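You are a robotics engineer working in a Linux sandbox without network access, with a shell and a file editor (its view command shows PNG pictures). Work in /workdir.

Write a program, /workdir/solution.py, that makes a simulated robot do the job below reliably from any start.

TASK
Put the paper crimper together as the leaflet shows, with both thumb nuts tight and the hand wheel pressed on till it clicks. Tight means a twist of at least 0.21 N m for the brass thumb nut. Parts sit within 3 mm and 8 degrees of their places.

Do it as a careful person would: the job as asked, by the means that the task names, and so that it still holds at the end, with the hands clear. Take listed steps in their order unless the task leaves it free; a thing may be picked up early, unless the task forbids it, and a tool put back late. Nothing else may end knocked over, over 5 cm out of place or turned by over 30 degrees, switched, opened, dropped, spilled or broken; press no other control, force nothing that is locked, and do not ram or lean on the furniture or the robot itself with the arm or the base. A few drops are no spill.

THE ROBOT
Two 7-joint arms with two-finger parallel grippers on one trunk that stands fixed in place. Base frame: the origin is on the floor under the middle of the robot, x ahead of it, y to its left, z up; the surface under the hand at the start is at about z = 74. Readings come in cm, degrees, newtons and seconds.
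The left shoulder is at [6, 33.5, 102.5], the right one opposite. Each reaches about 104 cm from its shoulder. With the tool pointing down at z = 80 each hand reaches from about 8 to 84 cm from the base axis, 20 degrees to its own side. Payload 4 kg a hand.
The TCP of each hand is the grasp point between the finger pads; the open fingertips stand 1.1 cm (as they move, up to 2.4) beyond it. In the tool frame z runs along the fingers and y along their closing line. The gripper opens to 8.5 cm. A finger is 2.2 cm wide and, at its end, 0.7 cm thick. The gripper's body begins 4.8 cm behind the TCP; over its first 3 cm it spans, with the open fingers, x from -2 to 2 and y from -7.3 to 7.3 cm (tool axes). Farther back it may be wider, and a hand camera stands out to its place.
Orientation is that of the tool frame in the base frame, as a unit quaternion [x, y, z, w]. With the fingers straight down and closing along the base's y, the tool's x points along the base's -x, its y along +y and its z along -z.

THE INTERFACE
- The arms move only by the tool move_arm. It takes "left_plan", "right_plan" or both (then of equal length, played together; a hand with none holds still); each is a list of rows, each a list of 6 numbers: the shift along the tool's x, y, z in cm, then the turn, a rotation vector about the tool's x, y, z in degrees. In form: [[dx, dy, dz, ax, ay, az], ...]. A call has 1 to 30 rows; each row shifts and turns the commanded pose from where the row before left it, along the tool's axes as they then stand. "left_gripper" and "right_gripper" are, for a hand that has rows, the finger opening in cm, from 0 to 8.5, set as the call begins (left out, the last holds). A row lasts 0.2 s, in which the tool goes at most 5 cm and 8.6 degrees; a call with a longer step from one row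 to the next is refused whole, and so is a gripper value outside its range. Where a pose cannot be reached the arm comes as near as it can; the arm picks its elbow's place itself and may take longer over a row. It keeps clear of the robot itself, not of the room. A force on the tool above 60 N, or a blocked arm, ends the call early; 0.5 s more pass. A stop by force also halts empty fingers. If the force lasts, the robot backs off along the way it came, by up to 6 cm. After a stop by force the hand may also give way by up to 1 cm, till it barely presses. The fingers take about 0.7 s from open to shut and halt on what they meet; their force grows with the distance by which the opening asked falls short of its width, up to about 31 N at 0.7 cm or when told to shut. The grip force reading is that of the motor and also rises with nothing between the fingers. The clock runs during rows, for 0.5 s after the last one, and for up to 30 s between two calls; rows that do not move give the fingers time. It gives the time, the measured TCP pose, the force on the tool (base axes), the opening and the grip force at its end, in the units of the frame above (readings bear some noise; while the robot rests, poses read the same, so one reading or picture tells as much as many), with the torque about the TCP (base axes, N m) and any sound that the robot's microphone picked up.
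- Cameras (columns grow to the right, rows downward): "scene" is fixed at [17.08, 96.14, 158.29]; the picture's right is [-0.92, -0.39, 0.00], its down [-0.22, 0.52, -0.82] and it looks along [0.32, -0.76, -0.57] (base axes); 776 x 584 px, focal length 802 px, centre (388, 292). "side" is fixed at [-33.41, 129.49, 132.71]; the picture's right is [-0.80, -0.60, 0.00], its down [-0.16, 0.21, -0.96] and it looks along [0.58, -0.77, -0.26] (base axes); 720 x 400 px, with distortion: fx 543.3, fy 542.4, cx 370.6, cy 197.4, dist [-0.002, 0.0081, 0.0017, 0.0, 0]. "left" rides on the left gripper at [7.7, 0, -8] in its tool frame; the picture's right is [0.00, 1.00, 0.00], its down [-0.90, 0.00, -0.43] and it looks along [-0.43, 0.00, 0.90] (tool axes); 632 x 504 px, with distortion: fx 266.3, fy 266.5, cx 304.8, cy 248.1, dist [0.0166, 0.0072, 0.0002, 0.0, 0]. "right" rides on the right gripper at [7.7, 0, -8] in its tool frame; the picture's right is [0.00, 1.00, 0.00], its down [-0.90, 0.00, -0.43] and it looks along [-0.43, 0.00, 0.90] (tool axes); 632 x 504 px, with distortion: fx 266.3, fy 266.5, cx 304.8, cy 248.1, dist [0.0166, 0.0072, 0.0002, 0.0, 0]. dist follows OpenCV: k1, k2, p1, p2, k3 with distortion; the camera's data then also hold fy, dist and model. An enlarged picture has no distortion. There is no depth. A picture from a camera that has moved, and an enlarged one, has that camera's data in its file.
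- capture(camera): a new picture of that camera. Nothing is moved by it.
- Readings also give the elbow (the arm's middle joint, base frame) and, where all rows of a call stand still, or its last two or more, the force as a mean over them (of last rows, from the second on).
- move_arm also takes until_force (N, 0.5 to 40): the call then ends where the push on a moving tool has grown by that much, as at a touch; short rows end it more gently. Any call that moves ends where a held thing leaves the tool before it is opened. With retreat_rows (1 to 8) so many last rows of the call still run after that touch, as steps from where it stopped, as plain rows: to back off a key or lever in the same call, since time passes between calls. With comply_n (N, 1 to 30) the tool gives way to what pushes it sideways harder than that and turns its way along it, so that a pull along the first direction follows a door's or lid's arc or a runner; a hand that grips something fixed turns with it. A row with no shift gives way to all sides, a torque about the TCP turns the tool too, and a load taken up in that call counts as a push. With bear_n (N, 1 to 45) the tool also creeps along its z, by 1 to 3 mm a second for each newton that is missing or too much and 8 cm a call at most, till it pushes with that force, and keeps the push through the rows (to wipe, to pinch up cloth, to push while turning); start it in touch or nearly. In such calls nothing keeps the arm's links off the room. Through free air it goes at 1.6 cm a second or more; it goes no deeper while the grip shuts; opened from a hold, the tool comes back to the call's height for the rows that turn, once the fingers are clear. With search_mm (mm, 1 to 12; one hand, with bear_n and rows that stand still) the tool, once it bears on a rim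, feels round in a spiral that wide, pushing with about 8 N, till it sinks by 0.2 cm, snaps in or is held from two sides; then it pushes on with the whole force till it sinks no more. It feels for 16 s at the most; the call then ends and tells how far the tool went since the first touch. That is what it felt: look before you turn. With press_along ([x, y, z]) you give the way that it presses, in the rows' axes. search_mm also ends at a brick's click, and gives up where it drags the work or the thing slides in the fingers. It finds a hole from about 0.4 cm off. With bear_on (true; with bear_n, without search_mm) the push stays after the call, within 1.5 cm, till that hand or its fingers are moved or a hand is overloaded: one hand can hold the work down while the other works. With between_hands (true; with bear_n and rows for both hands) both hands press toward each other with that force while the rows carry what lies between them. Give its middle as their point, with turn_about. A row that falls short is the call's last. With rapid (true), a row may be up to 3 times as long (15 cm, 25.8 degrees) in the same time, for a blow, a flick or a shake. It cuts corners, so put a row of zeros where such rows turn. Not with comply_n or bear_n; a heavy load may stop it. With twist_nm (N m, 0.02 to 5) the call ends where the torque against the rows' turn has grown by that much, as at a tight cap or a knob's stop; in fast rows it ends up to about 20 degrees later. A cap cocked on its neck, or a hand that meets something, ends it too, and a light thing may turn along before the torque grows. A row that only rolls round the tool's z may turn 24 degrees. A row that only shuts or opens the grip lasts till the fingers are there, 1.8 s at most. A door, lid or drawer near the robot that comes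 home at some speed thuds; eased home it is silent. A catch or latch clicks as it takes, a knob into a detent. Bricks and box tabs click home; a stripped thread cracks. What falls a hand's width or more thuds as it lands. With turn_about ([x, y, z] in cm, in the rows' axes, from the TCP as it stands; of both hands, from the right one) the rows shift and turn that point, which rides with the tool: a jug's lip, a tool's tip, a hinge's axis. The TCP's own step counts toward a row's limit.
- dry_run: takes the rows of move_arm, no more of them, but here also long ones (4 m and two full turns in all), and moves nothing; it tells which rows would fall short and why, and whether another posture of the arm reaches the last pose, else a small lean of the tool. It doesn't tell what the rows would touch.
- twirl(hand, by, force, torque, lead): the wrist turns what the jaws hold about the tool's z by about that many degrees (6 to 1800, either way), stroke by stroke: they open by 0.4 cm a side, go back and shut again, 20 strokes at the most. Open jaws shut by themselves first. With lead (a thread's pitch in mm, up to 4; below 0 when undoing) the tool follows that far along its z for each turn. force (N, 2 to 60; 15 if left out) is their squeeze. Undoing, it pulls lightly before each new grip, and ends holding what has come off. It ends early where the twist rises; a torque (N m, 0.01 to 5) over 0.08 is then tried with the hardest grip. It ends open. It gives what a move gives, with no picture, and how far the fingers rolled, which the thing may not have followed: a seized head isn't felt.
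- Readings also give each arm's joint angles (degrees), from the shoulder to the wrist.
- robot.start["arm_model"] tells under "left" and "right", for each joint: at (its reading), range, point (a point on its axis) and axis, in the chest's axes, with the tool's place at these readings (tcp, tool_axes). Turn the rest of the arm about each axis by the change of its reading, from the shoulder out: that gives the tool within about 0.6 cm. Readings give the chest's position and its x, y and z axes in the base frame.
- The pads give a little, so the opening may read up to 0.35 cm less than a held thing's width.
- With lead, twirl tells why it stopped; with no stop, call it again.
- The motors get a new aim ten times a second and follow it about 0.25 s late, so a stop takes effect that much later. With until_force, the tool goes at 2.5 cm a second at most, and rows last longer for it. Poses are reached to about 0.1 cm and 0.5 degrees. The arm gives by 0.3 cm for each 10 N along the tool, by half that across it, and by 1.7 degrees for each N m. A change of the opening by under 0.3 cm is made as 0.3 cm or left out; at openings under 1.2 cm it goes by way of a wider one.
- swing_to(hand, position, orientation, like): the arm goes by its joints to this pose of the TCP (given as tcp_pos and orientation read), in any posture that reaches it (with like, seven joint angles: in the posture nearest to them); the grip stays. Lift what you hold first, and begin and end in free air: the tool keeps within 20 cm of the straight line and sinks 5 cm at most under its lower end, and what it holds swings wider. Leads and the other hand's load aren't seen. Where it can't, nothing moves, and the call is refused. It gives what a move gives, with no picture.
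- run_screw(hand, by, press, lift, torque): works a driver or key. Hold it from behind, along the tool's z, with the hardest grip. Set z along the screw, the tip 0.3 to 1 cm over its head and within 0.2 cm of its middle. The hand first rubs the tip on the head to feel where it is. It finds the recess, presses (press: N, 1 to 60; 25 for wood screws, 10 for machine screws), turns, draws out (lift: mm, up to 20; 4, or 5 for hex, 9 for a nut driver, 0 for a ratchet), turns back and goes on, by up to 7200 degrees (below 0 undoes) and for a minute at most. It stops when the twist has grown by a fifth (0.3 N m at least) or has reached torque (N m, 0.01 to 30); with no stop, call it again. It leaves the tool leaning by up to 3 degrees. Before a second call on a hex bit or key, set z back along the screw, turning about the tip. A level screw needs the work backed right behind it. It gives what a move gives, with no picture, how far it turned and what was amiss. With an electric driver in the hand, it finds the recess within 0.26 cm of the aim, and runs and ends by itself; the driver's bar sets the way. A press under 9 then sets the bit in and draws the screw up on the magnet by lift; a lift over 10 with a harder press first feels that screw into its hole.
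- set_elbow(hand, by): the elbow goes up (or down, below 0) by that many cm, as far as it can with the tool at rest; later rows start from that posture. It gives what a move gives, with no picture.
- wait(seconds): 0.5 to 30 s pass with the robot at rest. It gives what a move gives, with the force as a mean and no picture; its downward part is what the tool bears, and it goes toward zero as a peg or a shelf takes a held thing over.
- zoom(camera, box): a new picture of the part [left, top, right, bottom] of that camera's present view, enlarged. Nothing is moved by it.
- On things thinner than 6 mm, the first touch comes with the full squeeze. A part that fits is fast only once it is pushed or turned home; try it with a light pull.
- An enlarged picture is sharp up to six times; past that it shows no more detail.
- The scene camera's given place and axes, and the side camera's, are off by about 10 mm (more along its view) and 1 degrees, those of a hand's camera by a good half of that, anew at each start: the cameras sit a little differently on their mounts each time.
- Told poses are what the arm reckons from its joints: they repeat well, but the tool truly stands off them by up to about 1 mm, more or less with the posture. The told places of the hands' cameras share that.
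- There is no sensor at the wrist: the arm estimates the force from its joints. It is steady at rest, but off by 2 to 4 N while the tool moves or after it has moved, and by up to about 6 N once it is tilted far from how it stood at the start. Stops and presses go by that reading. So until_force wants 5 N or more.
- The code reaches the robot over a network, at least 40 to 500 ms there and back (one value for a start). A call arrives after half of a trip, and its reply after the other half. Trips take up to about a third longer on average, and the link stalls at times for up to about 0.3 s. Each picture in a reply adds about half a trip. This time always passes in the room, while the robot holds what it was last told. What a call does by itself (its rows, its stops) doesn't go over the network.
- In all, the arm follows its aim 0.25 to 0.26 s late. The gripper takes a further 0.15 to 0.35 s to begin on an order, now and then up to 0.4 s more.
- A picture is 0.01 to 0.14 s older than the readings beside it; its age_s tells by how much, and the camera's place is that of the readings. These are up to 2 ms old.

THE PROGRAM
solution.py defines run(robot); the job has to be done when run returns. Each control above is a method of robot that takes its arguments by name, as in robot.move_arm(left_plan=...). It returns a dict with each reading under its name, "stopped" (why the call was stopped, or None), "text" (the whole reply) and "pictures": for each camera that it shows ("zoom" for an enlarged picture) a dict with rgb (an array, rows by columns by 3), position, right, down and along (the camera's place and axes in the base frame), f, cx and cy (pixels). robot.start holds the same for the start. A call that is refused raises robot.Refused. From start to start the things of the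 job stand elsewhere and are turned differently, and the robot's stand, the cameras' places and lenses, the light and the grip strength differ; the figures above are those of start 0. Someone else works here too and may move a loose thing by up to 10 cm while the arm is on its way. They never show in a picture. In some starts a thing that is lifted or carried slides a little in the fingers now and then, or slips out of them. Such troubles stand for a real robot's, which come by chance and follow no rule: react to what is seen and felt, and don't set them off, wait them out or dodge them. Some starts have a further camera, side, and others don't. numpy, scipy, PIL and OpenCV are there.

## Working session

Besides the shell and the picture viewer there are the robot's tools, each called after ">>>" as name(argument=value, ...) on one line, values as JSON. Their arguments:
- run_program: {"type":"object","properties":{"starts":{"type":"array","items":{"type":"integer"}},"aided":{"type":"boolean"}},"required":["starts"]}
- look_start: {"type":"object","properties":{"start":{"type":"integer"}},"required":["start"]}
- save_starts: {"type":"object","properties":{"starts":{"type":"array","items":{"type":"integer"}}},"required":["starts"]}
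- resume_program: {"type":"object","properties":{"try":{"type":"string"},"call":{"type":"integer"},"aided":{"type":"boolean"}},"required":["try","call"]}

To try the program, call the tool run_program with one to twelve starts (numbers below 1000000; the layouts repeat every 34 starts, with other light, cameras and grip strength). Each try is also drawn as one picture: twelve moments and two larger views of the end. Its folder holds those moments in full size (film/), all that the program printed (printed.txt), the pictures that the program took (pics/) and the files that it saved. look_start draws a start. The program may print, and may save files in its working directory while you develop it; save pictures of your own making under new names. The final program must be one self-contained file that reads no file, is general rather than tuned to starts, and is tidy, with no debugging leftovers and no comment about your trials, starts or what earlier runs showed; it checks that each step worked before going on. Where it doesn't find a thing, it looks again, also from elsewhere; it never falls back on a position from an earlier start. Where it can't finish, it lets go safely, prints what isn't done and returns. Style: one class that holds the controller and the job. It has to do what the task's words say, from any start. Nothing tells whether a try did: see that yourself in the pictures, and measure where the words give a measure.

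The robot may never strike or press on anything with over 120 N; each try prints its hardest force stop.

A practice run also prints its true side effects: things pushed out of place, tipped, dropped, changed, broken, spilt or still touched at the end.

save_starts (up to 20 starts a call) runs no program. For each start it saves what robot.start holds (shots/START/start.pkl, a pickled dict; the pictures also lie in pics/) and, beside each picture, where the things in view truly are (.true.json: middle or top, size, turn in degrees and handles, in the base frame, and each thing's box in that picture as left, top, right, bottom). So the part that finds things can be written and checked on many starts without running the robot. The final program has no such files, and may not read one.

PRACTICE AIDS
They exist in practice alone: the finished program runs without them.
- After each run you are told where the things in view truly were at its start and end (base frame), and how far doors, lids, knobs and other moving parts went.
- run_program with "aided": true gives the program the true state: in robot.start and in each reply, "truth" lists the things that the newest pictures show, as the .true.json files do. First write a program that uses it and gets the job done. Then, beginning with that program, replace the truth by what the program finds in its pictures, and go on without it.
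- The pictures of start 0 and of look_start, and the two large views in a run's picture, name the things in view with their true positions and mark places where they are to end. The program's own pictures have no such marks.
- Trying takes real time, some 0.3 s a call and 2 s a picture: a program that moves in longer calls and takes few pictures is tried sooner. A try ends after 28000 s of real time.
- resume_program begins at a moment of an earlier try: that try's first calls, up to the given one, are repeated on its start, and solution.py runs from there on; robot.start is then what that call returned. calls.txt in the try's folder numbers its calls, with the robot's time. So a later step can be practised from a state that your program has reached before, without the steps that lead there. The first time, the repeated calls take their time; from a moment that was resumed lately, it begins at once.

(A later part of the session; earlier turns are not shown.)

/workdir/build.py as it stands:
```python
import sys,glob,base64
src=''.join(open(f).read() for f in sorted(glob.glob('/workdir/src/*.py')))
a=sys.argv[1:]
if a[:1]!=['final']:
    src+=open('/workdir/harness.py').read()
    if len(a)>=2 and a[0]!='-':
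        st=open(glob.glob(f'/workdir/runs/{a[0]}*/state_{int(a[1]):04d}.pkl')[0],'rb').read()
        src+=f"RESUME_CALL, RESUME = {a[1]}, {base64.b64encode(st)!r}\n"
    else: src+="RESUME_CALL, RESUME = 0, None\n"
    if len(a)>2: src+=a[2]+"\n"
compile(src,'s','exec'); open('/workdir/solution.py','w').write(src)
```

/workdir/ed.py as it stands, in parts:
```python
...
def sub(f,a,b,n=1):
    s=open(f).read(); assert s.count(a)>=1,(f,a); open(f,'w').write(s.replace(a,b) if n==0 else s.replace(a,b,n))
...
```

```bash
cd /workdir && sed -n 1,380p src/f_job.py
```

```text
# ---------------------------------------------------------------- the job

PLAY, RELEASE, APPROACH, HOVER = 0.45, 0.22, 4.5, 0.8
PITCH, TWIST, LEAST_TWIST = 1.0, 0.33, 0.27
SEATED, GIVE = 0.6, 0.07
REST = {"left": pointing_down((42, 52, 99), 0), "right": pointing_down((42, -52, 99), 0)}
SURE = dict(frame=0.7, wood=0.8, purple=0.78, teal=0.78, bridge=0.85, wheel=0.85, bearing=0.68, nut=0.85)
LOOKOUTS = [("right", (5, -22), 0), ("left", (5, 22), 0), ("left", (-12, 12), -50), ("right", (-12, -12), 50),
            ("right", (10, -34), -60), ("left", (10, 34), 60), ("left", (14, 4), -70), ("right", (14, -4), 70),
            ("right", (-24, -30), 0), ("left", (-24, 30), 0), ("left", (-26, 0), 0)]


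class Crimper:
    """Controls the robot and puts the paper crimper together."""

    def __init__(self, robot):
        self.robot, self.state = robot, robot.start
        self.troubles = (RuntimeError, ValueError, robot.Refused)
        self.aim = {hand: self.tool(hand) for hand in SHOULDER}
        self.correction = {hand: np.eye(4) for hand in SHOULDER}
        self.mat, self.parked, self.heard = {}, set(), ""
        self.frame = self.board = self.held = None
        self.lookouts = LOOKOUTS
        self.parts, self.filled, self.mishaps, self.decoys = [], [], [], []

    # ------------------------------------------------------------ readings and the model of the scene

    def tool(self, hand):
        return pose(self.state[hand + "_tcp_pos"], Rotation.from_quat(self.state[hand + "_orientation"]).as_matrix())

    def width(self, hand):
        return float(np.clip(round(self.state[hand + "_grip_width"], 1), 0, 8.5))

    def holding(self):
        return -0.55 < self.state[self.held.hand + "_grip_width"] - self.held.width < self.held.slack

    def missing(self, kind):
        return COUNTS[kind] - sum(part.kind == kind for part in self.parts + self.filled)

    def vacant(self, seats):
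        return [seat for seat in seats if all(seat.name != other.name for other in self.filled)]

    def forget(self, part):
        self.parts = [other for other in self.parts if other is not part]

    def over_frame(self, T, margin=0.0):
        return (np.abs(apply(inverse(self.frame), T[:3, 3])[:2]) < PLATE + margin).all()

    def things(self, without=None):
        """The shapes in the scene, with their poses."""
        things = [(FORMS["table"], np.eye(4))]
        if self.frame is not None:
            things += [(FORMS["board"], self.board), (FORMS["frame"], self.frame), (FORMS["leaflet"], self.board @ LEAFLET)]
        things += [(FORMS[seat.kind], self.frame @ seat.T) for seat in self.filled]
        return things + [(FORMS[part.kind], part.T) for part in self.parts if part is not without]

    def world(self, without=None, near=None):
        """What the hands must keep clear of, or the part of it that is near a place."""
        things = self.things(without)
        planes = [planes for form, T in things for planes in placed(form, T)]
        points = np.concatenate([apply(T, form.skin) for form, T in things])
        if near is not None:
            planes = [body for body in planes if (body @ np.r_[near, 1]).max() < 19]
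            points = points[np.linalg.norm(points - near, axis=1) < 19]
        return Record(bodies=hull(planes), points=points)

    def hand_with_load(self, hand):
        shape = gripper(self.width(hand), PLAY)
        if self.held is None or self.held.hand != hand:
            return shape
        form, T = FORMS[self.held.kind], self.held.T
        return Record(points=np.r_[shape.points, apply(T, form.skin[::3])],
                      bodies=hull([solid.planes for solid in shape.solids] + placed(form, T)))

    # ------------------------------------------------------------ moving

    def note(self, reply):
        """Take in the readings of a call, and tell whether it ran to its end."""
        self.state = reply
        self.heard += str(reply.get("heard", ""))
        return not reply["stopped"] and not any("out of reach" in name for name in reply)

    def send(self, hand, rows, opening=None, **options):
        if opening is not None:
            options[hand + "_gripper"] = float(np.clip(opening, 0, 8.5))
        self.parked.discard(hand)
        return all(self.note(self.robot.move_arm(**{hand + "_plan": rows[first:first + 30]}, **options))
                   for first in range(0, len(rows), 30))

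    def play(self, hand, poses, **options):
        """Lead the tool through poses. Rows count from the commanded pose, which is tracked with the readings' help."""
        ran = self.send(hand, rows_through([self.aim[hand], *poses], 3 if self.held else 4.8), **options)
        trust = 0.4 if ran and "bear_n" not in options and gap(poses[-1], self.tool(hand))[0] < 0.35 else 1
        self.aim[hand] = nudged(poses[-1], trust * offset(poses[-1], self.tool(hand)))
        if self.held and self.held.hand == hand and not self.holding():
            raise RuntimeError(f"the {self.held.kind} has left the fingers")
        return ran

    def grip(self, hand, opening):
        self.send(hand, [[0.0] * 6] * 3, opening)

    def reach(self, hand, goal):
        """Go to a pose nearby, and correct until the readings agree."""
        for _ in range(3):
            self.play(hand, [goal])
            miss, angle = gap(self.tool(hand), goal)
            if miss < 0.1 and angle < 0.4:
                break

    def press(self, hand, way, force, **options):
        """Bear along a direction with a force."""
        along = self.tool(hand)[:3, :3].T @ way
        self.play(hand, [self.aim[hand]] * 6, bear_n=force, press_along=along.tolist(), **options)

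    def route(self, hand, goal):
        """The lowest way up, across and down to a pose that leaves room round the hand and its load."""
        start, world, body = self.tool(hand), self.world(), self.hand_with_load(hand)
        roll = posture(hand, start, self.state[hand + "_elbow"])[1]
        spin = posture(hand, goal)[1] - roll + bearing_of(hand, goal) - bearing_of(hand, start)
        for height in max(start[2, 3], goal[2, 3]) + np.arange(0, 21, 2):
            A, B = (shift(z=height - T[2, 3]) @ T for T in (start, goal))
            across = np.array([eased(hand, T) for T in [A] + between(A, B, spin)])
            if clearance(body, across, world).min() > 1.5:
                break
        rise, fall = ([eased(hand, T) for T in between(*leg)] if gap(*leg)[0] > 0.1 else [] for leg in ((start, A), (B, goal)))
        return (rise + list(across[1:]) + fall)[:-1] + [within_reach(hand, goal)]

    def raise_elbow(self, hand):
        sag = elbow_sag(hand, self.tool(hand), self.state[hand + "_elbow"])
        if sag > 1:
            self.note(self.robot.set_elbow(hand=hand, by=float(sag)))

    def unwind(self, hand):
        """Bring an arm whose joints have run out of range back to an easy posture, high over the table."""
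        self.play(hand, [within_reach(hand, shift(z=max(104 - self.aim[hand][2, 3], 0)) @ self.aim[hand])])
        if self.tool(hand)[2, 3] < 94:
            raise RuntimeError(f"the {hand} arm can't get clear")
        goal = shift(z=5) @ REST[hand]
        self.note(self.robot.swing_to(hand=hand, position=goal[:3, 3].tolist(), like=easy_joints(hand, goal),
                                      orientation=Rotation.from_matrix(goal[:3, :3]).as_quat().tolist()))
        self.aim[hand] = self.tool(hand)

    def follow(self, hand, goal, opening=None):
        """Go to a pose through free air."""
        if opening and clearance(gripper(opening), self.tool(hand)[None], self.world())[0] < 0.3:
            self.back_out(hand)
        self.raise_elbow(hand)
        if not self.play(hand, self.route(hand, goal), opening=opening) and not self.state["stopped"]:
            if gap(self.tool(hand), goal)[0] > 2:
                self.unwind(hand)
                self.play(hand, self.route(hand, goal), opening=opening)
        if self.state["stopped"] or gap(self.tool(hand), goal)[0] > 2:
            raise RuntimeError(f"the {hand} arm fell short on its way")
        self.raise_elbow(hand)

    def park(self, hand):
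        if hand not in self.parked:
            self.follow(hand, REST[hand])
            self.parked.add(hand)

    def travel(self, hand, goal, opening=None):
        """Go to a pose with the other hand out of the way."""
        self.park(OTHER[hand])
        self.follow(hand, goal, opening)

    def back_out(self, hand, opening=None):
        """Open the fingers, if asked to, and draw them straight back."""
        if opening is not None:
            self.held = None
            self.grip(hand, opening)
        self.play(hand, [within_reach(hand, self.aim[hand] @ shift(z=-step)) for step in (0.5, 1.5, 3, APPROACH)])

    # ------------------------------------------------------------ seeing

    def look(self, hand, place, radius, without=None):
        """An enlarged picture of what lies within a radius of a place, and what is known to block it."""
        camera = self.tool(hand) @ MOUNT @ self.correction[hand]
        local = apply(inverse(camera), place)
        size = PICTURE.size * np.clip(2 * radius / max(local[2], 1) * PICTURE.f / PICTURE.size[1], 0.2, 1)
        corner = np.clip(local[:2] / max(local[2], 1) * PICTURE.f + PICTURE.centre - size / 2, 0, PICTURE.size - size)
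        reply = self.robot.zoom(camera=hand, box=[int(v) for v in (*corner, *(corner + size))])
        view = make_view(reply["pictures"]["zoom"], self.correction[hand])
        view.mat = self.mat.setdefault(hand, mat_tint(view))
        view.hand = placed(gripper(self.width(hand)).in_sight, self.tool(hand), 0.1)
        view.on_mat = 0 if self.board is None else mat_mask(view, self.board)
        self.block(view, without)
        return view

    def block(self, view, without=None, frame=True):
        things = [(form, T) for form, T in self.things(without)[2:] if frame or form is not FORMS["frame"]]
        view.blockers = hull(view.hand + [planes for form, T in things for planes in placed(form, T, -0.03)])

    def look_from(self, hand, place, distance, turned, radius, lean=(0, 0, 0)):
        """Look down on a place, the camera turned by so much from the side that is far from the shoulder."""
        heading = np.degrees(np.arctan2(*(place - SHOULDER[hand])[1::-1])) * (turned != 0) + turned
        self.travel(hand, viewpoint(hand, place, distance, heading, lean), 8.5)
        return self.look(hand, place, radius)

    def sight_frame(self, hand):
        """Search for the frame from high up."""
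        places = [(62, 0), (58, 18), (58, -18), (74, 0), (44, 0)] if self.frame is None else [self.frame[:2, 3]] * 2
        for attempt, place in enumerate(places):
            self.mat.pop(hand, None)
            view = self.look_from(hand, np.r_[place, TABLE + 1], 45 - 3 * attempt, 0, 24)
            self.block(view, frame=False)
            for spot in spots("frame", view, hull(view.hand), 2):
                T, sureness = locate("frame", view, spot, None)
                if sureness > SURE["frame"]:
                    return view, T
        raise RuntimeError("the frame is not in sight")

    def measure_frame(self, hand, guess, distance, turned, lean):
        """Look at the whole frame, which is within a few cm of the guess. Gives the view, and its pose or None."""
        view, fits = self.look_from(hand, guess[:3, 3] + 3 * EZ, distance, turned, 15, lean * EY), []
        self.block(view, frame=False)
        for dx, dy in ((0, 0), (1, 1), (1, -1), (-1, 1), (-1, -1)):
            T = fit(FORMS["frame"], shift(dx, dy) @ guess, [view], (2, 2, 2, 1, 1, 2), 1.5)[0]
            fits.append(fit(FORMS["frame"], T, [view], (2, 2, 2, 1, 1, 2), 0.4))
        T, agreement = max(fits, key=lambda result: result[1])
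        return view, T if agreement > 0.65 else None

    def calibrate(self, hand):
        """Find the frame, and from views of it from several sides how the hand's camera truly sits."""
        view, frame = self.sight_frame(hand)
        sightings = [(view.told, inverse(view.camera) @ frame)]
        self.correction[hand], frame = hand_eye(sightings, self.correction[hand], frame)
        for standpoint in ((30, -80, 0), (26, 1, -0.3), (30, 80, 0), (33, 40, -0.15), (33, -40, -0.15)):
            view, T = self.measure_frame(hand, frame, *standpoint)
            if T is not None:
                sightings.append((view.told, inverse(view.camera) @ T))
                self.correction[hand], frame = hand_eye(sightings, self.correction[hand], frame)
            if len(sightings) == 4:
                self.frame = self.board = frame if self.frame is None else nudged(frame, offset(frame, self.frame) / 2)
                return
        raise RuntimeError("the frame can't be measured")

    def frame_in(self, view):
        """The frame's pose as a close view shows it."""
        self.block(view, frame=False)
        frame, agreement = fit(FORMS["frame"], self.frame, [view], (0.15, 0.15, 0.1, 0.15, 0.15, 0.25), 0.35)
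        self.block(view)
        return frame if agreement > 0.5 else self.frame

    def admit(self, kind, T, sureness):
        """Note a part that has been found, if that is sure enough and nothing else is known to be there."""
        if sureness > SURE[kind] and all(gap(T, other)[0] > 1.5 for _, other in self.things()[4:]):
            self.parts.append(Record(kind=kind, T=T, seat=None))

    def survey(self, hand, place, turned, distance=42, caution=0.1):
        """Look down on a place near the frame, and note the parts there that aren't known yet."""
        view = self.look_from(hand, apply(self.board, (*place, 0)), distance, turned, 0.52 * distance)
        for kind in filter(self.missing, COUNTS):
            known = [(form, T) for form, T in self.things() if form is FORMS[kind] or (kind == "bridge" and form is FORMS["frame"])]
            masked = hull(view.hand + [planes for form, T in known for planes in placed(form, T, 0.5)])
            for spot in spots(kind, view, masked, self.missing(kind) + 2):
                if self.missing(kind):
                    guesses, ground = [self.board @ HOLDERS[kind]] if kind in HOLDERS else [], self.world(near=spot)
                    T, sureness = likeliest(kind, [locate(kind, view, place, ground, guesses)
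                                                   for place in landings(spot, view.camera[:3, 3], ground)], [view])
                    # Shadows in the frame pass for parts easily, and so do places that have misled before.
                    sureness -= 0.2 * self.over_frame(T, 1.5) + 0.1 * sum(gap(T, decoy)[0] < 1.5 for decoy in self.decoys)
                    self.admit(kind, T, sureness - caution)
                    self.block(view)

    def search(self, kinds):
        """Look from one place after another until no part of these kinds is missing; at first only clear finds count."""
        for caution, lookout in product((0.1, 0), self.lookouts):
            if any(self.missing(kind) for kind in kinds):
                self.survey(*lookout, caution=caution)

    def search_frame(self, kind):
        """Look at the frame from three sides for parts that have fallen onto it."""
        views = [self.look_from(hand, self.frame[:3, 3] + 4 * EZ, 30, turned, 17, lean) for hand, turned, lean in (
            ("left", 1, -0.5 * EX), ("left", 0, -0.5 * EY), ("right", 1, 0.5 * EX))]
        known = self.world(near=self.frame[:3, 3]).bodies
        solid = carve(kind, views, self.frame, known)
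        for middle in heaps(kind, solid):
            if self.missing(kind):
                self.admit(kind, *locate_freely(kind, views, self.frame, known, solid, middle))

    def look_again(self, hand, part):
        """Measure a loose part from close by; it is forgotten if it isn't there any more."""
        form, place = FORMS[part.kind], part.T[:3, 3]
        view = self.look(hand, place, form.radius + 2.5, part)
        T, sureness = locate(part.kind, view, place, self.world(part, place), [part.T], 1.2)
        if sureness < SURE[part.kind] - 0.1:
            self.forget(part)
            self.decoys.append(part.T)
            return False
        part.T = min(T @ SYMMETRIES[part.kind], key=lambda same: gap(same, part.T)[1])
        return True

    def inspect(self, hand, seat):
        """Find a part on the line into its seat. Gives the seat's pose, how far the part is short of it, and how sure that is."""
        form, results = FORMS[seat.kind], []
        view = self.look(hand, apply(self.frame, seat.T[:3, 3]), form.radius + 4)
        maps, blockers = evidence(seat.kind, view, 1.0), view.blockers
        view.hand = view.hand + placed(form, self.frame @ seat.T, 0.3)
        frame = self.frame_in(view)
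        view.blockers, home, way = blockers, frame @ seat.T, frame[:3, :3] @ seat.way
        sigmas, yaws = np.r_[0.07 + 0.3 * np.abs(seat.way), 1, 1, 1], (0,)
        if seat.kind == "nut":
            sigmas[5], yaws = 10, (0, 10, 20)
        for short, yaw in product(np.arange(0, seat.entry + 0.3, 0.35), yaws):
            T, agreement = fit(form, pose(short * way) @ home @ turn(EZ, yaw), [view], sigmas, 0.25)
            results.append((merit(seat.kind, T, agreement, view, maps) - 0.02 * short, (T - home)[:3, 3] @ way))
        sureness, short = max(results)
        return home, short, sureness

    # ------------------------------------------------------------ choosing how to hold and move a part

    @staticmethod
    def easiest(tools, costs, shape, world, sweep):
        """Of a few tool poses, the cheapest that leaves room for the hand, also backed out and along a sweep."""
        best, order = (np.inf, None), np.argsort(costs)[:np.isfinite(costs).sum()]
        for index in [*order[:3], *order[3::len(order) // 10 + 1]]:
            if costs[index] >= best[0]:
                break
            T = tools[index]
            room = clearance(shape, T[None], world)[0]
            if room > 0.1:
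                way = [T @ shift(z=-step) for step in (1.5, 3)] + [pose(share * sweep[index]) @ T for share in (0.3, 0.65, 1)]
                room = min(room, clearance(shape, np.array(way), world).min())
                if room > 0.1:
                    best = min(best, (costs[index] + (max(0.45 - room, 0) / 0.3) ** 2, index))
        return best

    def wariness(self, tools):
        """A cost for tool poses that are like those at which something went wrong."""
        return sum(3 * np.exp(-((tools - T)[..., :3, 3] ** 2).sum(-1) - ((tools - T)[..., :3, :3] ** 2).sum((-1, -2)) / 0.25)
                   for T in self.mishaps)

    def plan(self, part, goals, limit):
        """The cheapest hand and grasp, below a limit, to take a part to one of the goals, or None."""
        options, choices, best, seat = grasps(part.kind), [], None, goals[0].seat
        targets, sweeps, extra = (np.array([getattr(goal, name) for goal in goals]) for name in ("T", "sweep", "cost"))
        picks, puts = part.T @ SYMMETRIES[part.kind][:, None] @ options.poses, targets[:, None] @ options.poses
        raised, lifts = puts.copy(), np.tile(2.5 * EZ, (len(picks), 1))
        raised[..., :3, 3] += sweeps[:, None]
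        for hand in ["right"] if seat and seat.kind == "wheel" else SHOULDER:
            pick_costs = np.maximum(strain(hand, picks), strain(hand, picks @ shift(z=-APPROACH))) + self.wariness(picks)
            put_costs = np.maximum(strain(hand, puts), strain(hand, raised))
            if seat and seat.kind == "nut":
                span, roll, _ = posture(hand, raised)
                put_costs = np.where((puts[..., 2, 2] < -0.9999) & (span < REACH + 2.5),
                                     np.abs(roll) / 200 + (np.maximum(span - 68, 0) / 3) ** 2, np.inf)
            put_costs = put_costs + extra[:, None] + self.wariness(puts)
            bounds = options.costs + pick_costs.min(0) + put_costs.min(0) + 0.15 * (hand in self.parked)
            choices += [(bounds[j], hand, j, pick_costs[:, j], put_costs[:, j]) for j in np.flatnonzero(bounds < limit)]
        here, there = self.world(part, part.T[:3, 3]), self.world(part, targets[:, :3, 3].mean(0))
        for bound, hand, j, pick_costs, put_costs in sorted(choices, key=lambda choice: choice[0]):
            if bound >= limit:
                break
            width = options.widths[j]
            pick_cost, i = self.easiest(picks[:, j], pick_costs, gripper(width, PLAY), here, lifts)
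            if i is None:
                continue
            put_cost, k = self.easiest(puts[:, j], put_costs, gripper(width, RELEASE), there, sweeps)
            cost = bound + pick_cost - pick_costs.min() + put_cost - put_costs.min()
            if cost < limit:
                limit, best = cost, Record(part=part, hand=hand, width=width, goal=goals[k], cost=cost, play=PLAY, slack=0.3,
                                           grasp=options.poses[j], pick=SYMMETRIES[part.kind][i] @ options.poses[j])
        return best

    def plan_rescue(self, part, limit):
        """The cheapest way, below a limit, just to get hold of a part: also askew, by its very top or with little play. Or None."""
        options, skin, world, best = grasps(part.kind, True), FORMS[part.kind].skin, self.world(part, part.T[:3, 3]), None
        random, n = np.random.default_rng(len(self.decoys)), 100000
        j, skew = random.integers(len(options.poses), size=n), random.normal(0, 0.25, (n, 3)) * random.random((n, 1))
        slides, skews = np.tile(np.eye(4), (2, n, 1, 1))
        slides[:, 0, 3], slides[:, 2, 3] = random.normal(0, 0.25, n), -random.exponential(0.25, n)
        skews[:, :3, :3] = Rotation.from_rotvec(skew).as_matrix()
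        skews[:, :3, 3] = 1.6 * (EZ - skews[:, :3, 2])
        holds = options.poses[j] @ slides
        picks = random.choice(SYMMETRIES[part.kind], n) @ holds @ skews
        tools = part.T @ picks
        strains = np.array([np.maximum(strain(hand, tools), strain(hand, tools @ shift(z=-APPROACH))) for hand in SHOULDER])
        costs = options.costs[j] + strains.min(0) + self.wariness(tools) + (skew[:, ::2] ** 2).sum(1) / 0.04 - 2 * slides[:, 2, 3]
```

```bash
cd /workdir && sed -n 381,740p src/f_job.py
```

```text
        for k in np.argsort(costs):
            if costs[k] >= limit:
                break
            width, (x, y, z) = options.widths[j[k]], apply(inverse(holds[k]), skin).T
            bite = fingertip(width) - z[(np.abs(x) < 0.55) & (np.abs(y) > width / 2 - 0.1)].min(initial=9) - abs(skew[k, 0]) * width / 2
            local = apply(inverse(picks[k]), skin)
            stray = np.abs(local[(np.abs(local[:, 0]) < 1.2) & (local[:, 2] < fingertip(width)), 1]).max(initial=width / 2) - width / 2
            for margin, penalty in ((PLAY, 0), (RELEASE, 1.5)) if bite > 0.25 else ():
                play, cost = round(stray + margin, 1), costs[k] + penalty + (0.5 / bite) ** 2
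                if cost < limit and distance(world.bodies, apply(tools[k], gripper(width, play).points)).min() > 0.1:
                    cost = self.easiest(tools[k:k + 1], np.array([cost]), gripper(width, play), world, [2.5 * EZ])[0]
                    if cost < limit and distance(gripper(min(width + 2 * play, 8.5)).bodies, local).min() > 0.1:
                        limit, best = cost, Record(part=part, hand=list(SHOULDER)[strains[:, k].argmin()], width=width, goal=None,
                                                   cost=cost, play=play, slack=2 * play, grasp=holds[k], pick=picks[k])
        return best

    def seat_goals(self, seats):
        return [Record(T=self.frame @ seat.T @ same, sweep=self.frame[:3, :3] @ seat.way * (seat.entry + HOVER), cost=0,
                       seat=seat, symmetry=same) for seat in seats for same in SYMMETRIES[seat.kind]]

    def free_spot(self, part=None):
        """The place on the table before the board that is farthest from other parts."""
        others = [other.T[:3, 3] for other in self.parts if other is not part] + [np.zeros(3)]
        return max(apply(self.board, [(-18, y, 0) for y in (0, -5, 5, -10, 10)]),
                   key=lambda spot: min(np.linalg.norm(others - spot, axis=1).min(), 11))

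    def turning_goals(self, part):
        """Poses for setting a part down on the table nearer to the right way up."""
        spot, goals = self.free_spot(part), []
        for rest, _, regrasps in RESTS[part.kind]:
            if regrasps < nearest_rest(part.kind, part.T)[1]:
                angles = [7.5] + [15] * (regrasps == 0) + [60, 67.5, 75] * (part.kind == "bridge")
                tips = [(EX, 0)] + [(axis, side * angle) for axis in (EX, EY) for side in SIDES for angle in angles]
                for (axis, angle), yaw in product(tips, range(0, 360, 45)):
                    T = pose(spot) @ turn(EZ, yaw) @ turn(axis, angle) @ rest
                    corners = apply(T, FORMS[part.kind].corners)
                    if np.ptp(corners[:, 0]) < 13:
                        goals.append(Record(T=shift(z=TABLE - corners[:, 2].min()) @ T, sweep=3 * EZ, seat=None,
                                            cost=3 * regrasps + min(0.1 * abs(angle), 1 + 0.04 * abs(angle))))
        return goals

    def choose(self, seats):
        """The next move: a part straight to a seat, else turned over on the table, else out into the open or out of the way."""
        loose = [part for part in self.parts if part.kind == seats[0].kind]
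        strays = [part for part in self.parts if part.kind != seats[0].kind and self.over_frame(part.T)]
        fallen = [part for part in loose if self.over_frame(part.T, 1)]
        neighbours = [other for other in self.parts if other.kind != seats[0].kind and any(
            gap(other.T, part.T)[0] < FORMS[other.kind].radius + FORMS[part.kind].radius + 2 for part in loose)]
        for parts, aim in [(strays, "rescue"), *product((fallen, loose), ("seat", "turn", "rescue")), (neighbours, "rescue")]:
            best = None
            for part in parts:
                limit = best.cost if best else 14 if aim == "seat" else 20
                if aim == "rescue":
                    best = self.plan_rescue(part, limit) or best
                else:
                    goals = self.seat_goals([part.seat] if part.seat else seats) if aim == "seat" else self.turning_goals(part)
                    best = goals and self.plan(part, goals, limit) or best
            if best:
                return best
        self.decoys += [part.T for part in loose]
        self.parts = []
        raise RuntimeError(f"no {seats[0].name} is found within reach")

    # ------------------------------------------------------------ handling a part

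    def pick(self, move):
        """Take a part as planned, unless it turns out to lie otherwise."""
        hand, part, planned, opening = move.hand, move.part, move.part.T, move.width + 2 * move.play
        self.travel(hand, part.T @ move.pick @ shift(z=-APPROACH), opening)
        if not self.look_again(hand, part) or gap(planned, part.T)[0] > 1 or gap(planned, part.T)[1] > 15:
            return
        tool = within_reach(hand, part.T @ move.pick, reach=REACH + 0.3)
        if clearance(gripper(move.width, move.play), tool[None], self.world(part, tool[:3, 3]))[0] < 0.02:
            return
        self.reach(hand, within_reach(hand, tool @ shift(z=-3), reach=REACH + 0.3))
        if self.play(hand, [tool @ shift(z=-step) for step in (2, 1, 0.5, 0.25, 0)], until_force=10):
            self.grip(hand, 0)
            self.held = Record(hand=hand, kind=part.kind, width=move.width, slack=move.slack, T=inverse(move.grasp))
        if self.held is None or not self.holding():
            self.mishaps.append(tool)
            self.decoys.append(part.T)
            self.back_out(hand, opening)
            raise RuntimeError(f"the fingers missed the {part.kind}")
        self.forget(part)

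    def lift(self, hand):
        self.play(hand, [within_reach(hand, shift(z=step) @ self.aim[hand]) for step in (0.3, 0.8, 1.6, 2.8)])

    def measure_held(self):
        """Measure how the part sits between the fingers. Gives the view, with the part among what blocks it."""
        held, tool = self.held, self.tool(self.held.hand)
        form, pads = FORMS[held.kind], shift(z=fingertip(held.width) - 0.6)
        view = self.look(held.hand, apply(tool, held.T[:3, 3]), form.radius + 4)
        maps = evidence(held.kind, view, 1.0)
        expected = len(outline(form, tool @ held.T, view, view.blockers).points) + 1

        def attempt(slide, sigmas, reach, doubt):
            T, agreement = fit(form, tool @ pads @ slide @ inverse(pads) @ held.T, [view], sigmas, reach, tool[:3, :3])
            seen = outline(form, T, view, view.blockers)
            edge, colour = scores(seen, maps)
            return (0.4 * agreement + 0.6 * edge[0] + 0.15 * colour[0] - 0.45) * min(len(seen.points) / expected, 1) ** 0.5 - doubt, T

        results = [attempt(np.eye(4), (0.1, 0.1, 0.06, 0.3, 0.4, 0.3), 0.3, 0)]
        for slides in (product((0, -0.5, 0.5), (0, 0.5), (0, -10, 10)), product((0, -1, 1), (-0.7, 0, 1, 1.7, 2.4), (0, -20, 20))):
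            results += [attempt(shift(x, 0, z) @ turn(EY, angle), (0.5, 0.1, 0.5, 0.5, 8, 0.5), 0.5, 0.04) for x, z, angle in slides]
            held.score, T = max(results, key=lambda result: result[0])
            if held.score > 0.22:
                break
        held.T = inverse(tool) @ T
        view.hand = view.hand + placed(form, T, 0.1)
        return view

    def line_up(self, goal):
        """Measure the frame and the held part in one picture. Gives the tool's pose with the part in its seat."""
        seat = self.frame_in(self.measure_held()) @ goal.seat.T
        homes = seat @ SYMMETRIES[self.held.kind] @ inverse(self.held.T)
        return min(homes, key=lambda home: gap(home, self.tool(self.held.hand))[1])

    def insert(self, goal):
        """Slide the held part into its seat, feeling for the way in if it catches."""
        hand, seat, way = self.held.hand, goal.seat, unit(goal.sweep)
        self.travel(hand, within_reach(hand, pose(goal.sweep) @ goal.T @ inverse(self.held.T)))
        for attempt in range(3):
            home = self.line_up(goal)
            if clearance(gripper(self.held.width), home[None], self.world(near=home[:3, 3]))[0] < 0:
                break

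            def path(depths):
                return [within_reach(hand, pose(way * depth) @ home, reach=REACH + 0.3) for depth in depths]

            def short():
                return (self.tool(hand) - home)[:3, 3] @ way - seat.rest

            self.reach(hand, path([seat.entry + 0.4])[0])
            depths = np.r_[np.arange(seat.entry + 0.2, max(seat.entry - 0.65, seat.rest + 0.35), -0.15),
                           np.arange(seat.entry - 1, seat.rest + 0.5, -0.5), seat.rest + np.array([0.3, 0.15, 0, -0.15])]
            for _ in range(2):
                if short() > 0.25:
                    self.play(hand, path(depths[depths < short() + seat.rest]), until_force=10)
            if short() > 0.25:
                self.press(hand, -way, 10, search_mm=2 + attempt)
            home = self.line_up(goal)
            if short() < 0.35 and gap(self.tool(hand), home)[0] < 0.5 + seat.rest and gap(self.tool(hand), home)[1] < 5:
                return
            self.play(hand, [pose(way * rise) @ self.tool(hand) for rise in (0.3, max(seat.entry + HOVER - seat.rest - short(), 0.5))])
        self.mishaps.append(goal.T @ inverse(self.held.T))
        raise RuntimeError(f"the {seat.name} won't go in")

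    def screw_down(self, hand, seat):
        """Run a nut that sits on its stud down onto the bridge, and tighten it."""
        self.held, twist = None, TWIST
        self.grip(hand, 3.5)
        for _ in range(9):
            home, short, sureness = self.inspect(hand, seat)
            if sureness < SURE["nut"] - 0.1:
                break
            place = home[:3, 3] + (np.clip(short, 0, seat.rest) + fingertip(2.7) - 0.45) * EZ
            self.reach(hand, within_reach(hand, pointing_down(place, attitude(self.tool(hand))[0]), place - 2.2 * EZ, REACH + 0.3))
            if self.twirl(hand, 900, torque=twist):
                if self.inspect(hand, seat)[1] < 0.25:
                    return
                self.twirl(hand, -360)
                self.grip(hand, 3.5)
            elif short < 0.15:
                twist = max(twist - 0.03, LEAST_TWIST)
        self.back_out(hand)
        raise RuntimeError(f"the {seat.name} won't tighten")

    def twirl(self, hand, degrees, **options):
        """Turn a nut, and tell whether it has taken the torque asked for."""
        self.note(self.robot.twirl(hand=hand, by=degrees, lead=PITCH * np.sign(degrees), **options))
        self.aim[hand] = self.tool(hand)
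        return "torque asked" in (self.state["stopped"] or "")

    def clicked(self):
        return "snap" in self.heard or "click" in self.heard

    def squeeze(self, force, idle):
        """Step both hands along the rollers, so that each comes nearer to pushing toward the other with a force."""
        plans = {}
        for hand, way in (("right", self.frame[:3, 1]), ("left", -self.frame[:3, 1])):
            push = way @ (idle[hand] - self.state[hand + "_wrist_force"])
            step = np.clip(GIVE * (force - push), -0.6, 0.35) * way @ self.tool(hand)[:3, :3]
            plans[hand + "_plan"] = [[*step.tolist(), 0.0, 0.0, 0.0], [0.0] * 6, [0.0] * 6]
        self.note(self.robot.move_arm(**plans))
        self.aim = {hand: self.tool(hand) for hand in SHOULDER}

    def press_home(self, goal):
        """Push the wheel along its shaft till it clicks, the left fingertips pushing back on the far bearing block."""
        way, tip = self.frame[:3, 1], apply(self.frame, (0, 9.35, 7.9))
        backing = within_reach("left", pointing_down(tip, 90, -0.35 * EX) @ shift(1.1, 0, -fingertip(0)), tip, 71)
        self.follow("left", pose(2.5 * way) @ backing, 0)
        self.play("left", [pose(step * way) @ backing for step in (1.5, 0.8, 0.4, 0.2, 0)], until_force=7)
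        idle = {hand: np.array(self.state[hand + "_wrist_force"]) for hand in SHOULDER}
        for force in np.r_[3, 3, 6:37:3]:
            if not self.clicked():
                self.squeeze(force, idle)
        for force in (20, 14, 8, 3, 0, 0):
            self.squeeze(force, idle)
        self.play("left", [pose(step * way) @ self.tool("left") for step in (1, 4)])
        self.park("left")
        if not self.clicked():
            raise RuntimeError("the hand wheel didn't click")
        # The push has shifted the roller within its play; drawing it back to the middle also tries the wheel's hold.
        for _ in range(3):
            excess = np.clip(way @ (self.tool("right") - self.line_up(goal))[:3, 3], -0.3, 0.3)
            if abs(excess) < 0.07:
                break
            self.play("right", [pose(-share * excess * way) @ self.aim["right"] for share in (0.5, 1)], until_force=10)

    def lowered(self, tools):
        """Tool poses let down until the held part meets the table, or the fingers nearly do; and how high the part is then."""
        corners = apply(self.held.T, FORMS[self.held.kind].corners)
        part, hand = ((tools[:, 2, :3] @ points.T).min(1) for points in (corners, gripper(self.held.width, PLAY).points))
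        tools = tools.copy()
        tools[:, 2, 3] = TABLE - np.minimum(part, hand - 0.15)
        return tools, tools[:, 2, 3] + part - TABLE

    def set_aside(self, tool):
        """Set the held part down on the table with the tool in that pose, and note where it has come to lie."""
        held = self.held
        self.travel(held.hand, shift(z=3) @ tool)
        self.measure_held()
        home = self.lowered(self.tool(held.hand)[None])[0][0]
        self.play(held.hand, [shift(z=z) @ home for z in (1.5, 1, 0.7, 0.5, 0.35, 0.2, 0.1, 0, -0.1)], until_force=7)
        self.back_out(held.hand, held.width + 2 * PLAY)
        self.parts.append(Record(kind=held.kind, T=home @ held.T, seat=None))
        self.look_again(held.hand, self.parts[-1])

    def put_down(self):
        """Set the held part down on the table as gently and as well as the hold on it allows."""
        self.measure_held()
        held, spot, leans = self.held, self.free_spot(), np.arange(-0.9, 1, 0.1)
        tools = np.array([pointing_down(spot, heading, (x, y, 0)) for heading, x, y in product(range(0, 360, 30), leans, leans)])
        tools[:, :3, 3] -= tools[:, :3, :3] @ held.T[:3, 3]
        tools, fall = self.lowered(tools)
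        tilt, regrasps = nearest_rest(held.kind, tools @ held.T)
        depth = np.ptp(tools[:, 0, :3] @ apply(held.T, FORMS[held.kind].corners).T, axis=1)
        costs = strain(held.hand, tools) + 3 * fall + 0.2 * tilt + 2 * regrasps + 20 * (depth > 13)
        index = self.easiest(tools, costs, gripper(held.width, PLAY), self.world(near=spot), np.tile(3 * EZ, (len(tools), 1)))[1]
        if index is None:
            raise RuntimeError(f"there is no room for the {held.kind}")
        self.set_aside(tools[index])

    def move_part(self, seats):
        """Bring one part into one of the seats, or a step nearer to that."""
        self.search([seats[0].kind])
        move = self.choose(seats)
        self.pick(move)
        if self.held is None:
            return
        if move.goal is None or move.goal.seat is None:
            self.lift(move.hand)
            return self.put_down() if move.goal is None else self.set_aside(move.goal.T @ move.grasp)
        hand, seat = move.hand, move.goal.seat
        if not (move.part.seat and seat.rest):
            self.lift(hand)
            self.insert(move.goal)
        if seat.kind == "nut":
            self.screw_down(hand, seat)
        if seat.kind == "wheel":
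            self.press_home(move.goal)
        self.back_out(hand, max(move.width + 2 * RELEASE, self.width(hand)))
        _, short, sureness = self.inspect(hand, seat)
        if (short > 0.3 or sureness < SEATED) and not (seat.kind == "wheel" and self.clicked()):
            raise RuntimeError(f"the {seat.name} doesn't sit in its place")
        self.filled.append(seat)

    # ------------------------------------------------------------ mishaps

    def let_go(self):
        """Put down what is still held, or leave it where it sits in the frame, and draw the hands back."""
        held, self.held = self.held, self.held if self.held and self.holding() else None
        if held:
            part = Record(kind=held.kind, T=self.tool(held.hand) @ held.T)
            place = apply(inverse(self.board), part.T[:3, 3])
            self.lookouts = [(hand, place[:2], turned, 32) for hand, turned in ((held.hand, 0), (OTHER[held.hand], 1))] + LOOKOUTS
            if self.held is None:
                self.back_out(held.hand)
            elif any(seat.kind == held.kind and gap(part.T, self.frame @ seat.T)[0] < seat.entry - 0.3 for step in STEPS for seat in step):
                self.back_out(held.hand, held.width + 2 * RELEASE)
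            else:
                self.put_down()

    def recover(self, seats):
        """After a mishap: look afresh at the frame, at the seats of this step and at the loose parts."""
        hands = np.array([self.tool(hand)[:2, 3] for hand in SHOULDER])
        self.parts = [part for part in self.parts if not self.over_frame(part.T, 1)
                      and np.linalg.norm(hands - part.T[:2, 3], axis=1).min() > FORMS[part.kind].radius + 10]
        self.let_go()
        for seat in self.vacant(seats):
            hand = "left" if seat.T[1, 3] > 0 else "right"
            frame = self.measure_frame(hand, self.frame, 26, 1, -0.3)[1]
            if frame is not None and (gap(frame, self.frame)[0] > 0.3 or gap(frame, self.frame)[1] > 1):
                self.frame = frame
            home, short, sureness = self.inspect(hand, seat)
            if seat.kind == "wheel" and self.clicked() or sureness > SURE[seat.kind] and short < 0.25 and not seat.rest:
                self.filled.append(seat)
            elif sureness > SURE[seat.kind]:
                self.parts.append(Record(kind=seat.kind, T=pose(short * self.frame[:3, :3] @ seat.way) @ home, seat=seat))
        if self.missing(seats[0].kind):
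            self.search_frame(seats[0].kind)
        self.search(COUNTS)

    # ------------------------------------------------------------ the job as a whole

    def fit_parts(self, seats):
        """Fill the seats of one step of the leaflet, and tell whether that worked."""
        self.heard, upset = "", False
        for _ in range(12 * len(seats)):
            try:
                if upset:
                    self.recover(seats)
                if not self.vacant(seats):
                    break
                self.move_part(self.vacant(seats))
                upset = False
            except self.troubles as trouble:
                print("Looking again, because", trouble)
                upset = True
        return not self.vacant(seats)

    def prepare(self):
        for hand, place, turned in LOOKOUTS[:2]:
            self.calibrate(hand)
            self.survey(hand, place, turned)
        self.search(COUNTS)

    def persist(self, action, *arguments):
        """Try an action up to three times, and tell whether it went through."""
        for _ in range(3):
            try:
                action(*arguments)
                return True
            except self.troubles as trouble:
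                print("Trying again, because", trouble)
        return False

    def run(self):
        if self.persist(self.prepare):
            for seats in STEPS:
                if not self.fit_parts(seats):
                    self.persist(self.let_go)
                    break
        for hand in SHOULDER:
            self.persist(self.park, hand)
        undone = [seat.name for seats in STEPS for seat in self.vacant(seats)]
        print("Not fitted: " + ", ".join(undone) if undone else "The crimper is put together.")


def run(robot):
    Crimper(robot).run()
```

```bash
cd /workdir && cat harness.py ed.py; ls runs | tail -30; df -h /workdir | tail -1
```

```text
# ======== development harness
import pickle, base64, time, traceback
from PIL import Image
np.set_printoptions(precision=2, suppress=True, linewidth=200)
LOG = open("log.txt", "w")
def log(*a): print(*a, file=LOG, flush=True)
def ypr(T): return np.r_[T[:3,3],Rotation.from_matrix(T[:3,:3]).as_euler('xyz',degrees=True)]
def tw(A,B): return offset(A,B)*np.repeat([1,180/np.pi],3)
class Proxy:
    def __init__(s, robot, n=0): s.r, s.n, s.start, s.Refused = robot, n, robot.start, robot.Refused
    def __getattr__(s, name):
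        def call(**k):
            s.n += 1
            try: r = getattr(s.r, name)(**k)
            except s.r.Refused as e:
                log(f"  #{s.n} {name} REFUSED {e}"); raise
            h = k.get("hand") or ("left" if "left_plan" in k else "right")
            if name not in ("zoom", "capture"):
                o = {a: (len(b) if a.endswith("plan") else np.round(b, 2).tolist() if not isinstance(b, str) else b) for a, b in k.items()}
                extra = {a: b for a, b in r.items() if not a.startswith(("left_", "right_", "chest", "stopped")) and "joints allow" not in a and a not in ("text", "pictures", "clock", "stopped", "truth")}
                log(f"  #{s.n} t{r.get('clock')} {name.replace('move_arm','')} {' '.join(f'{a}={b}' for a,b in o.items()).replace('left_','l').replace('right_','r')} p{r.get(h+'_tcp_pos')} F{r.get(h+'_wrist_force')} M{r.get(h+'_torque')} w{r.get(h+'_grip_width')} g{r.get(h+'_finger_force')}", (r.get("stopped") or "").replace("the force on the tool changed by as much as was asked; the commanded pose now lies on the row's line, as far along as the tool got","FORCE"), extra or "")
            s.last = r
            return r
        return call
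def draw(view, items):
    im = view.rgb.astype(np.uint8).copy()
    for form, T, bl in items:
        s = outline(form, T, view, bl)
        if len(s.points) < 1: continue
        miss, cl, _ = match_edges(view, s, 0.06)
        ok = (np.abs(miss) < np.maximum(1.2, 0.05 * s.scale)) & (cl > .25)
        for p, o in zip(s.pixels, ok): cv2.circle(im, tuple(np.round(p * 16).astype(int)), 20, (0,255,0) if o else (255,0,0), -1, cv2.LINE_AA, 4)
    return im
SEATS = {s.name: s for st in STEPS for s in st}
class Dev(Crimper):
    def snap(s):
        d = {k: v for k, v in s.__dict__.items() if k not in ("robot", "state", "view", "troubles") and k[0] != "_"}
        return pickle.dumps(d)
    def save(s, tag, items):
        im = draw(s.view, items); cv2.putText(im, f"{s.robot.n} {tag}", (5, 20), 0, 0.7, (255, 255, 0), 2)
        Image.fromarray(im).save(f"ov_{s.robot.n:04d}_{tag.split()[0]}.jpg", quality=85)
    def look(s, hand, *a, **k):
        s.view = super().look(hand, *a, **k)
        open(f"look_{s.robot.n:04d}.pkl", "wb").write(pickle.dumps((s.snap(), {k: v for k, v in s.state.items() if k.startswith(("left_", "right_"))}, hand, a, k)))
        if s.robot.last.get("truth"): pickle.dump(s.robot.last["truth"], open(f"truth_{s.robot.n:04d}.pkl", "wb"))
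        return s.view
    def survey(s, *a, **k):
        super().survey(*a, **k); log("survey", a, k, {k: s.missing(k) for k in COUNTS if s.missing(k)})
        s.save("survey", [(FORMS[p.kind], p.T, None) for p in s.parts])
    def search_frame(s, kind):
        t = time.process_time(); super().search_frame(kind)
        log(f"#{s.robot.n} search_frame {kind}", [np.round(ypr(inverse(s.frame) @ p.T), 1).tolist() for p in s.parts if p.kind == kind], f"{time.process_time()-t:.0f}s")
        s.save("frame", [(FORMS[p.kind], p.T, s.view.blockers) for p in s.parts])
    def look_again(s, hand, part, *a, **k):
        old = part.T; r = super().look_again(hand, part, *a, **k)
        log(f"#{s.robot.n} look_again", part.kind, r, ypr(part.T), "moved", tw(old, part.T))
        s.save(f"again {part.kind} {r}", [(FORMS[part.kind], part.T, s.view.blockers)]); return r
    def move_part(s, *a):
        s._tight = False; open(f"state_{s.robot.n:04d}.pkl", "wb").write(s.snap()); return super().move_part(*a)
    def choose(s, *a, **k):
        t = time.process_time(); m = super().choose(*a, **k)
        if m:
            G = m.part.T @ m.pick; P = m.goal.T @ m.grasp if m.goal else G
            f = lambda T: '%.0f/%.0f/%.0f l%.0f' % (*posture(m.hand, T), np.degrees(np.arccos(min(1, -T[2, 2]))))
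            log(f"#{s.robot.n} CHOOSE {'RESCUE ' + m.part.kind + ' play %.2f' % m.play if not m.goal else m.goal.seat.name if m.goal.seat else 'TABLE ' + m.part.kind} {m.hand} c{m.cost:.1f} w{m.width} pick {f(G)} put {f(P)} tcp {m.grasp[:3,3]} cam {P[:2,0]} {time.process_time()-t:.1f}s")
        return m
    def measure_held(s):
        old = s.held.T; v = super().measure_held(); h = s.held
        log(f"#{s.robot.n} held {h.kind} score {h.score:.2f} moved", tw(old, h.T))
        s._ov = (FORMS[h.kind], s.tool(h.hand) @ h.T, v.blockers); s.save(f"held {h.kind}", [s._ov]); return v
    def frame_in(s, view):
        s._F = super().frame_in(view); return s._F
    def line_up(s, goal):
        r = super().line_up(goal); s.block(s.view, frame=False)
        log(f"#{s.robot.n} line_up frame", tw(s.frame, s._F), "home", ypr(r), "off", tw(r, s.tool(s.held.hand)))
        s.save(f"held {s.held.kind}", [s._ov, (FORMS["frame"], s._F, s.view.blockers)]); return r
    def inspect(s, hand, seat):
        r = super().inspect(hand, seat); log(f"#{s.robot.n} inspect {seat.name} short {r[1]:.2f} sure {r[2]:.2f} frame", tw(s.frame, s._F))
        s.save(f"inspect {seat.kind} {r[1]:.2f}", [(FORMS[seat.kind], pose(r[1] * seat.way) @ r[0], s.view.blockers)])
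        return (r[0], 0, r[2]) if FAST and getattr(s, "_tight", 0) and seat.kind == "nut" else r
    def recover(s, *a):
        open(f"state_{s.robot.n:04d}.pkl", "wb").write(s.snap())
        s._n = s._n + 1 if getattr(s, "_f", -1) == len(s.filled) else 1; s._f = len(s.filled)
        if s._n > 4: raise KeyError("dev: too many troubles")
        super().recover(*a); log("  found", [(p.kind, np.round(ypr(inverse(s.frame) @ p.T), 1).tolist(), bool(p.seat)) for p in s.parts if p.kind == a[0][0].kind])
    def follow(s, hand, goal, opening=None):
        if s.held and s.held.hand == hand and getattr(s, "_f", -1) != len(s.filled) and (LAST > 50 or s.over_frame(goal, 2) or s.held.kind == "wheel") and RNG.random() < DROP:
            rows = rows_through([s.aim[hand], *s.route(hand, goal)], 3); k = int(RNG.integers(max(0, len(rows) - LAST), len(rows) + 1))
            if k: s.send(hand, rows[:k])
            s.send(hand, (rows[k:] + [[0.0] * 6] * 3)[:3], s.held.width + 1.2); s.send(hand, [[0.0] * 6], 0); s.aim[hand] = s.tool(hand)
            raise RuntimeError(f"dev drop {s.held.kind} {k}/{len(rows)} at {np.round(apply(inverse(s.frame), s.tool(hand)[:3, 3]))}")
        return super().follow(hand, goal, opening)
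    def twirl(s, hand, degrees, **k):
        if FAST: super().twirl(hand, 300, **k); s._tight = True; return True
        return super().twirl(hand, degrees, **k)
    def prepare(s):
        if s.frame is None:
            super().prepare(); log("frame", ypr(s.frame), [ypr(c) for c in s.correction.values()])
DROP, FAST, LAST, _print = 0, False, 99, print
def print(*a, **k):
    if "file" in k: return _print(*a, **k)
    log("PRINT", *a); _print(*[str(x).replace("Looking again, because", "T:") for x in a])
def run(robot):
    global RNG
    RNG = np.random.default_rng(int(np.asarray(robot.start["pictures"]["scene"]["rgb"], int).sum()) if "scene" in robot.start.get("pictures", {}) else 1)
    job = Dev(Proxy(robot, RESUME_CALL))
    if RESUME:
        job.__dict__.update(pickle.loads(base64.b64decode(RESUME)))
    try:
        job.run()
    except Exception:
        print(traceback.format_exc()[-260:]); log(traceback.format_exc())
    print("calls", job.robot.n, "clock", job.state["clock"], "done", len(job.filled))
R,D,F,J,V,G='src/c_robot.py','src/d_parts.py','src/e_find.py','src/f_job.py','src/b_vision.py','src/a_geom.py'
def sub(f,a,b,n=1):
    s=open(f).read(); assert s.count(a)>=1,(f,a); open(f,'w').write(s.replace(a,b) if n==0 else s.replace(a,b,n))
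def between(f,a,b,new):
    s=open(f).read(); i=s.index(a); j=s.index(b,i); open(f,'w').write(s[:i]+new+s[j:])
017_start4
017_start5
017_start6
017_start7
017_start8
017_start9
018_start34
018_start35
018_start36
018_start37
018_start38
018_start39
018_start40
018_start41
018_start42
018_start43
018_start44
018_start45
019_start76
019_start77
019_start78
019_start79
019_start80
019_start81
019_start82
019_start83
019_start84
019_start85
019_start86
019_start87
/dev/vda        252G  4.3G   77G   6% /
```

```bash
cd /workdir && python3 - <<'E'
from ed import *
sub(J,'''            held.score, T = max(results, key=lambda result: result[0])
            if held.score > 0.22:''','''            score, T = max(results, key=lambda result: result[0])
            if score > 0.22:''')
sub('harness.py','score {h.score:.2f} ','')
s=open(G).read()
if not s.startswith('"""'):
    open(G,'w').write('''"""Puts the paper crimper together.

The hand cameras find the frame and the parts by fitting their shapes to edges and colours. Each part is
measured again in the fingers, slid into its seat by feel and checked there before the next one is fetched.
"""
'''+s)
E
rm -rf src_019; cp -r src src_020; python3 build.py final && python3 -m pyflakes solution.py 2>&1 | head; wc solution.py; awk 'length>135' solution.py | wc -l
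```

```text
python3.13: No module named pyflakes
 1589 10887 86731 solution.py
2
```

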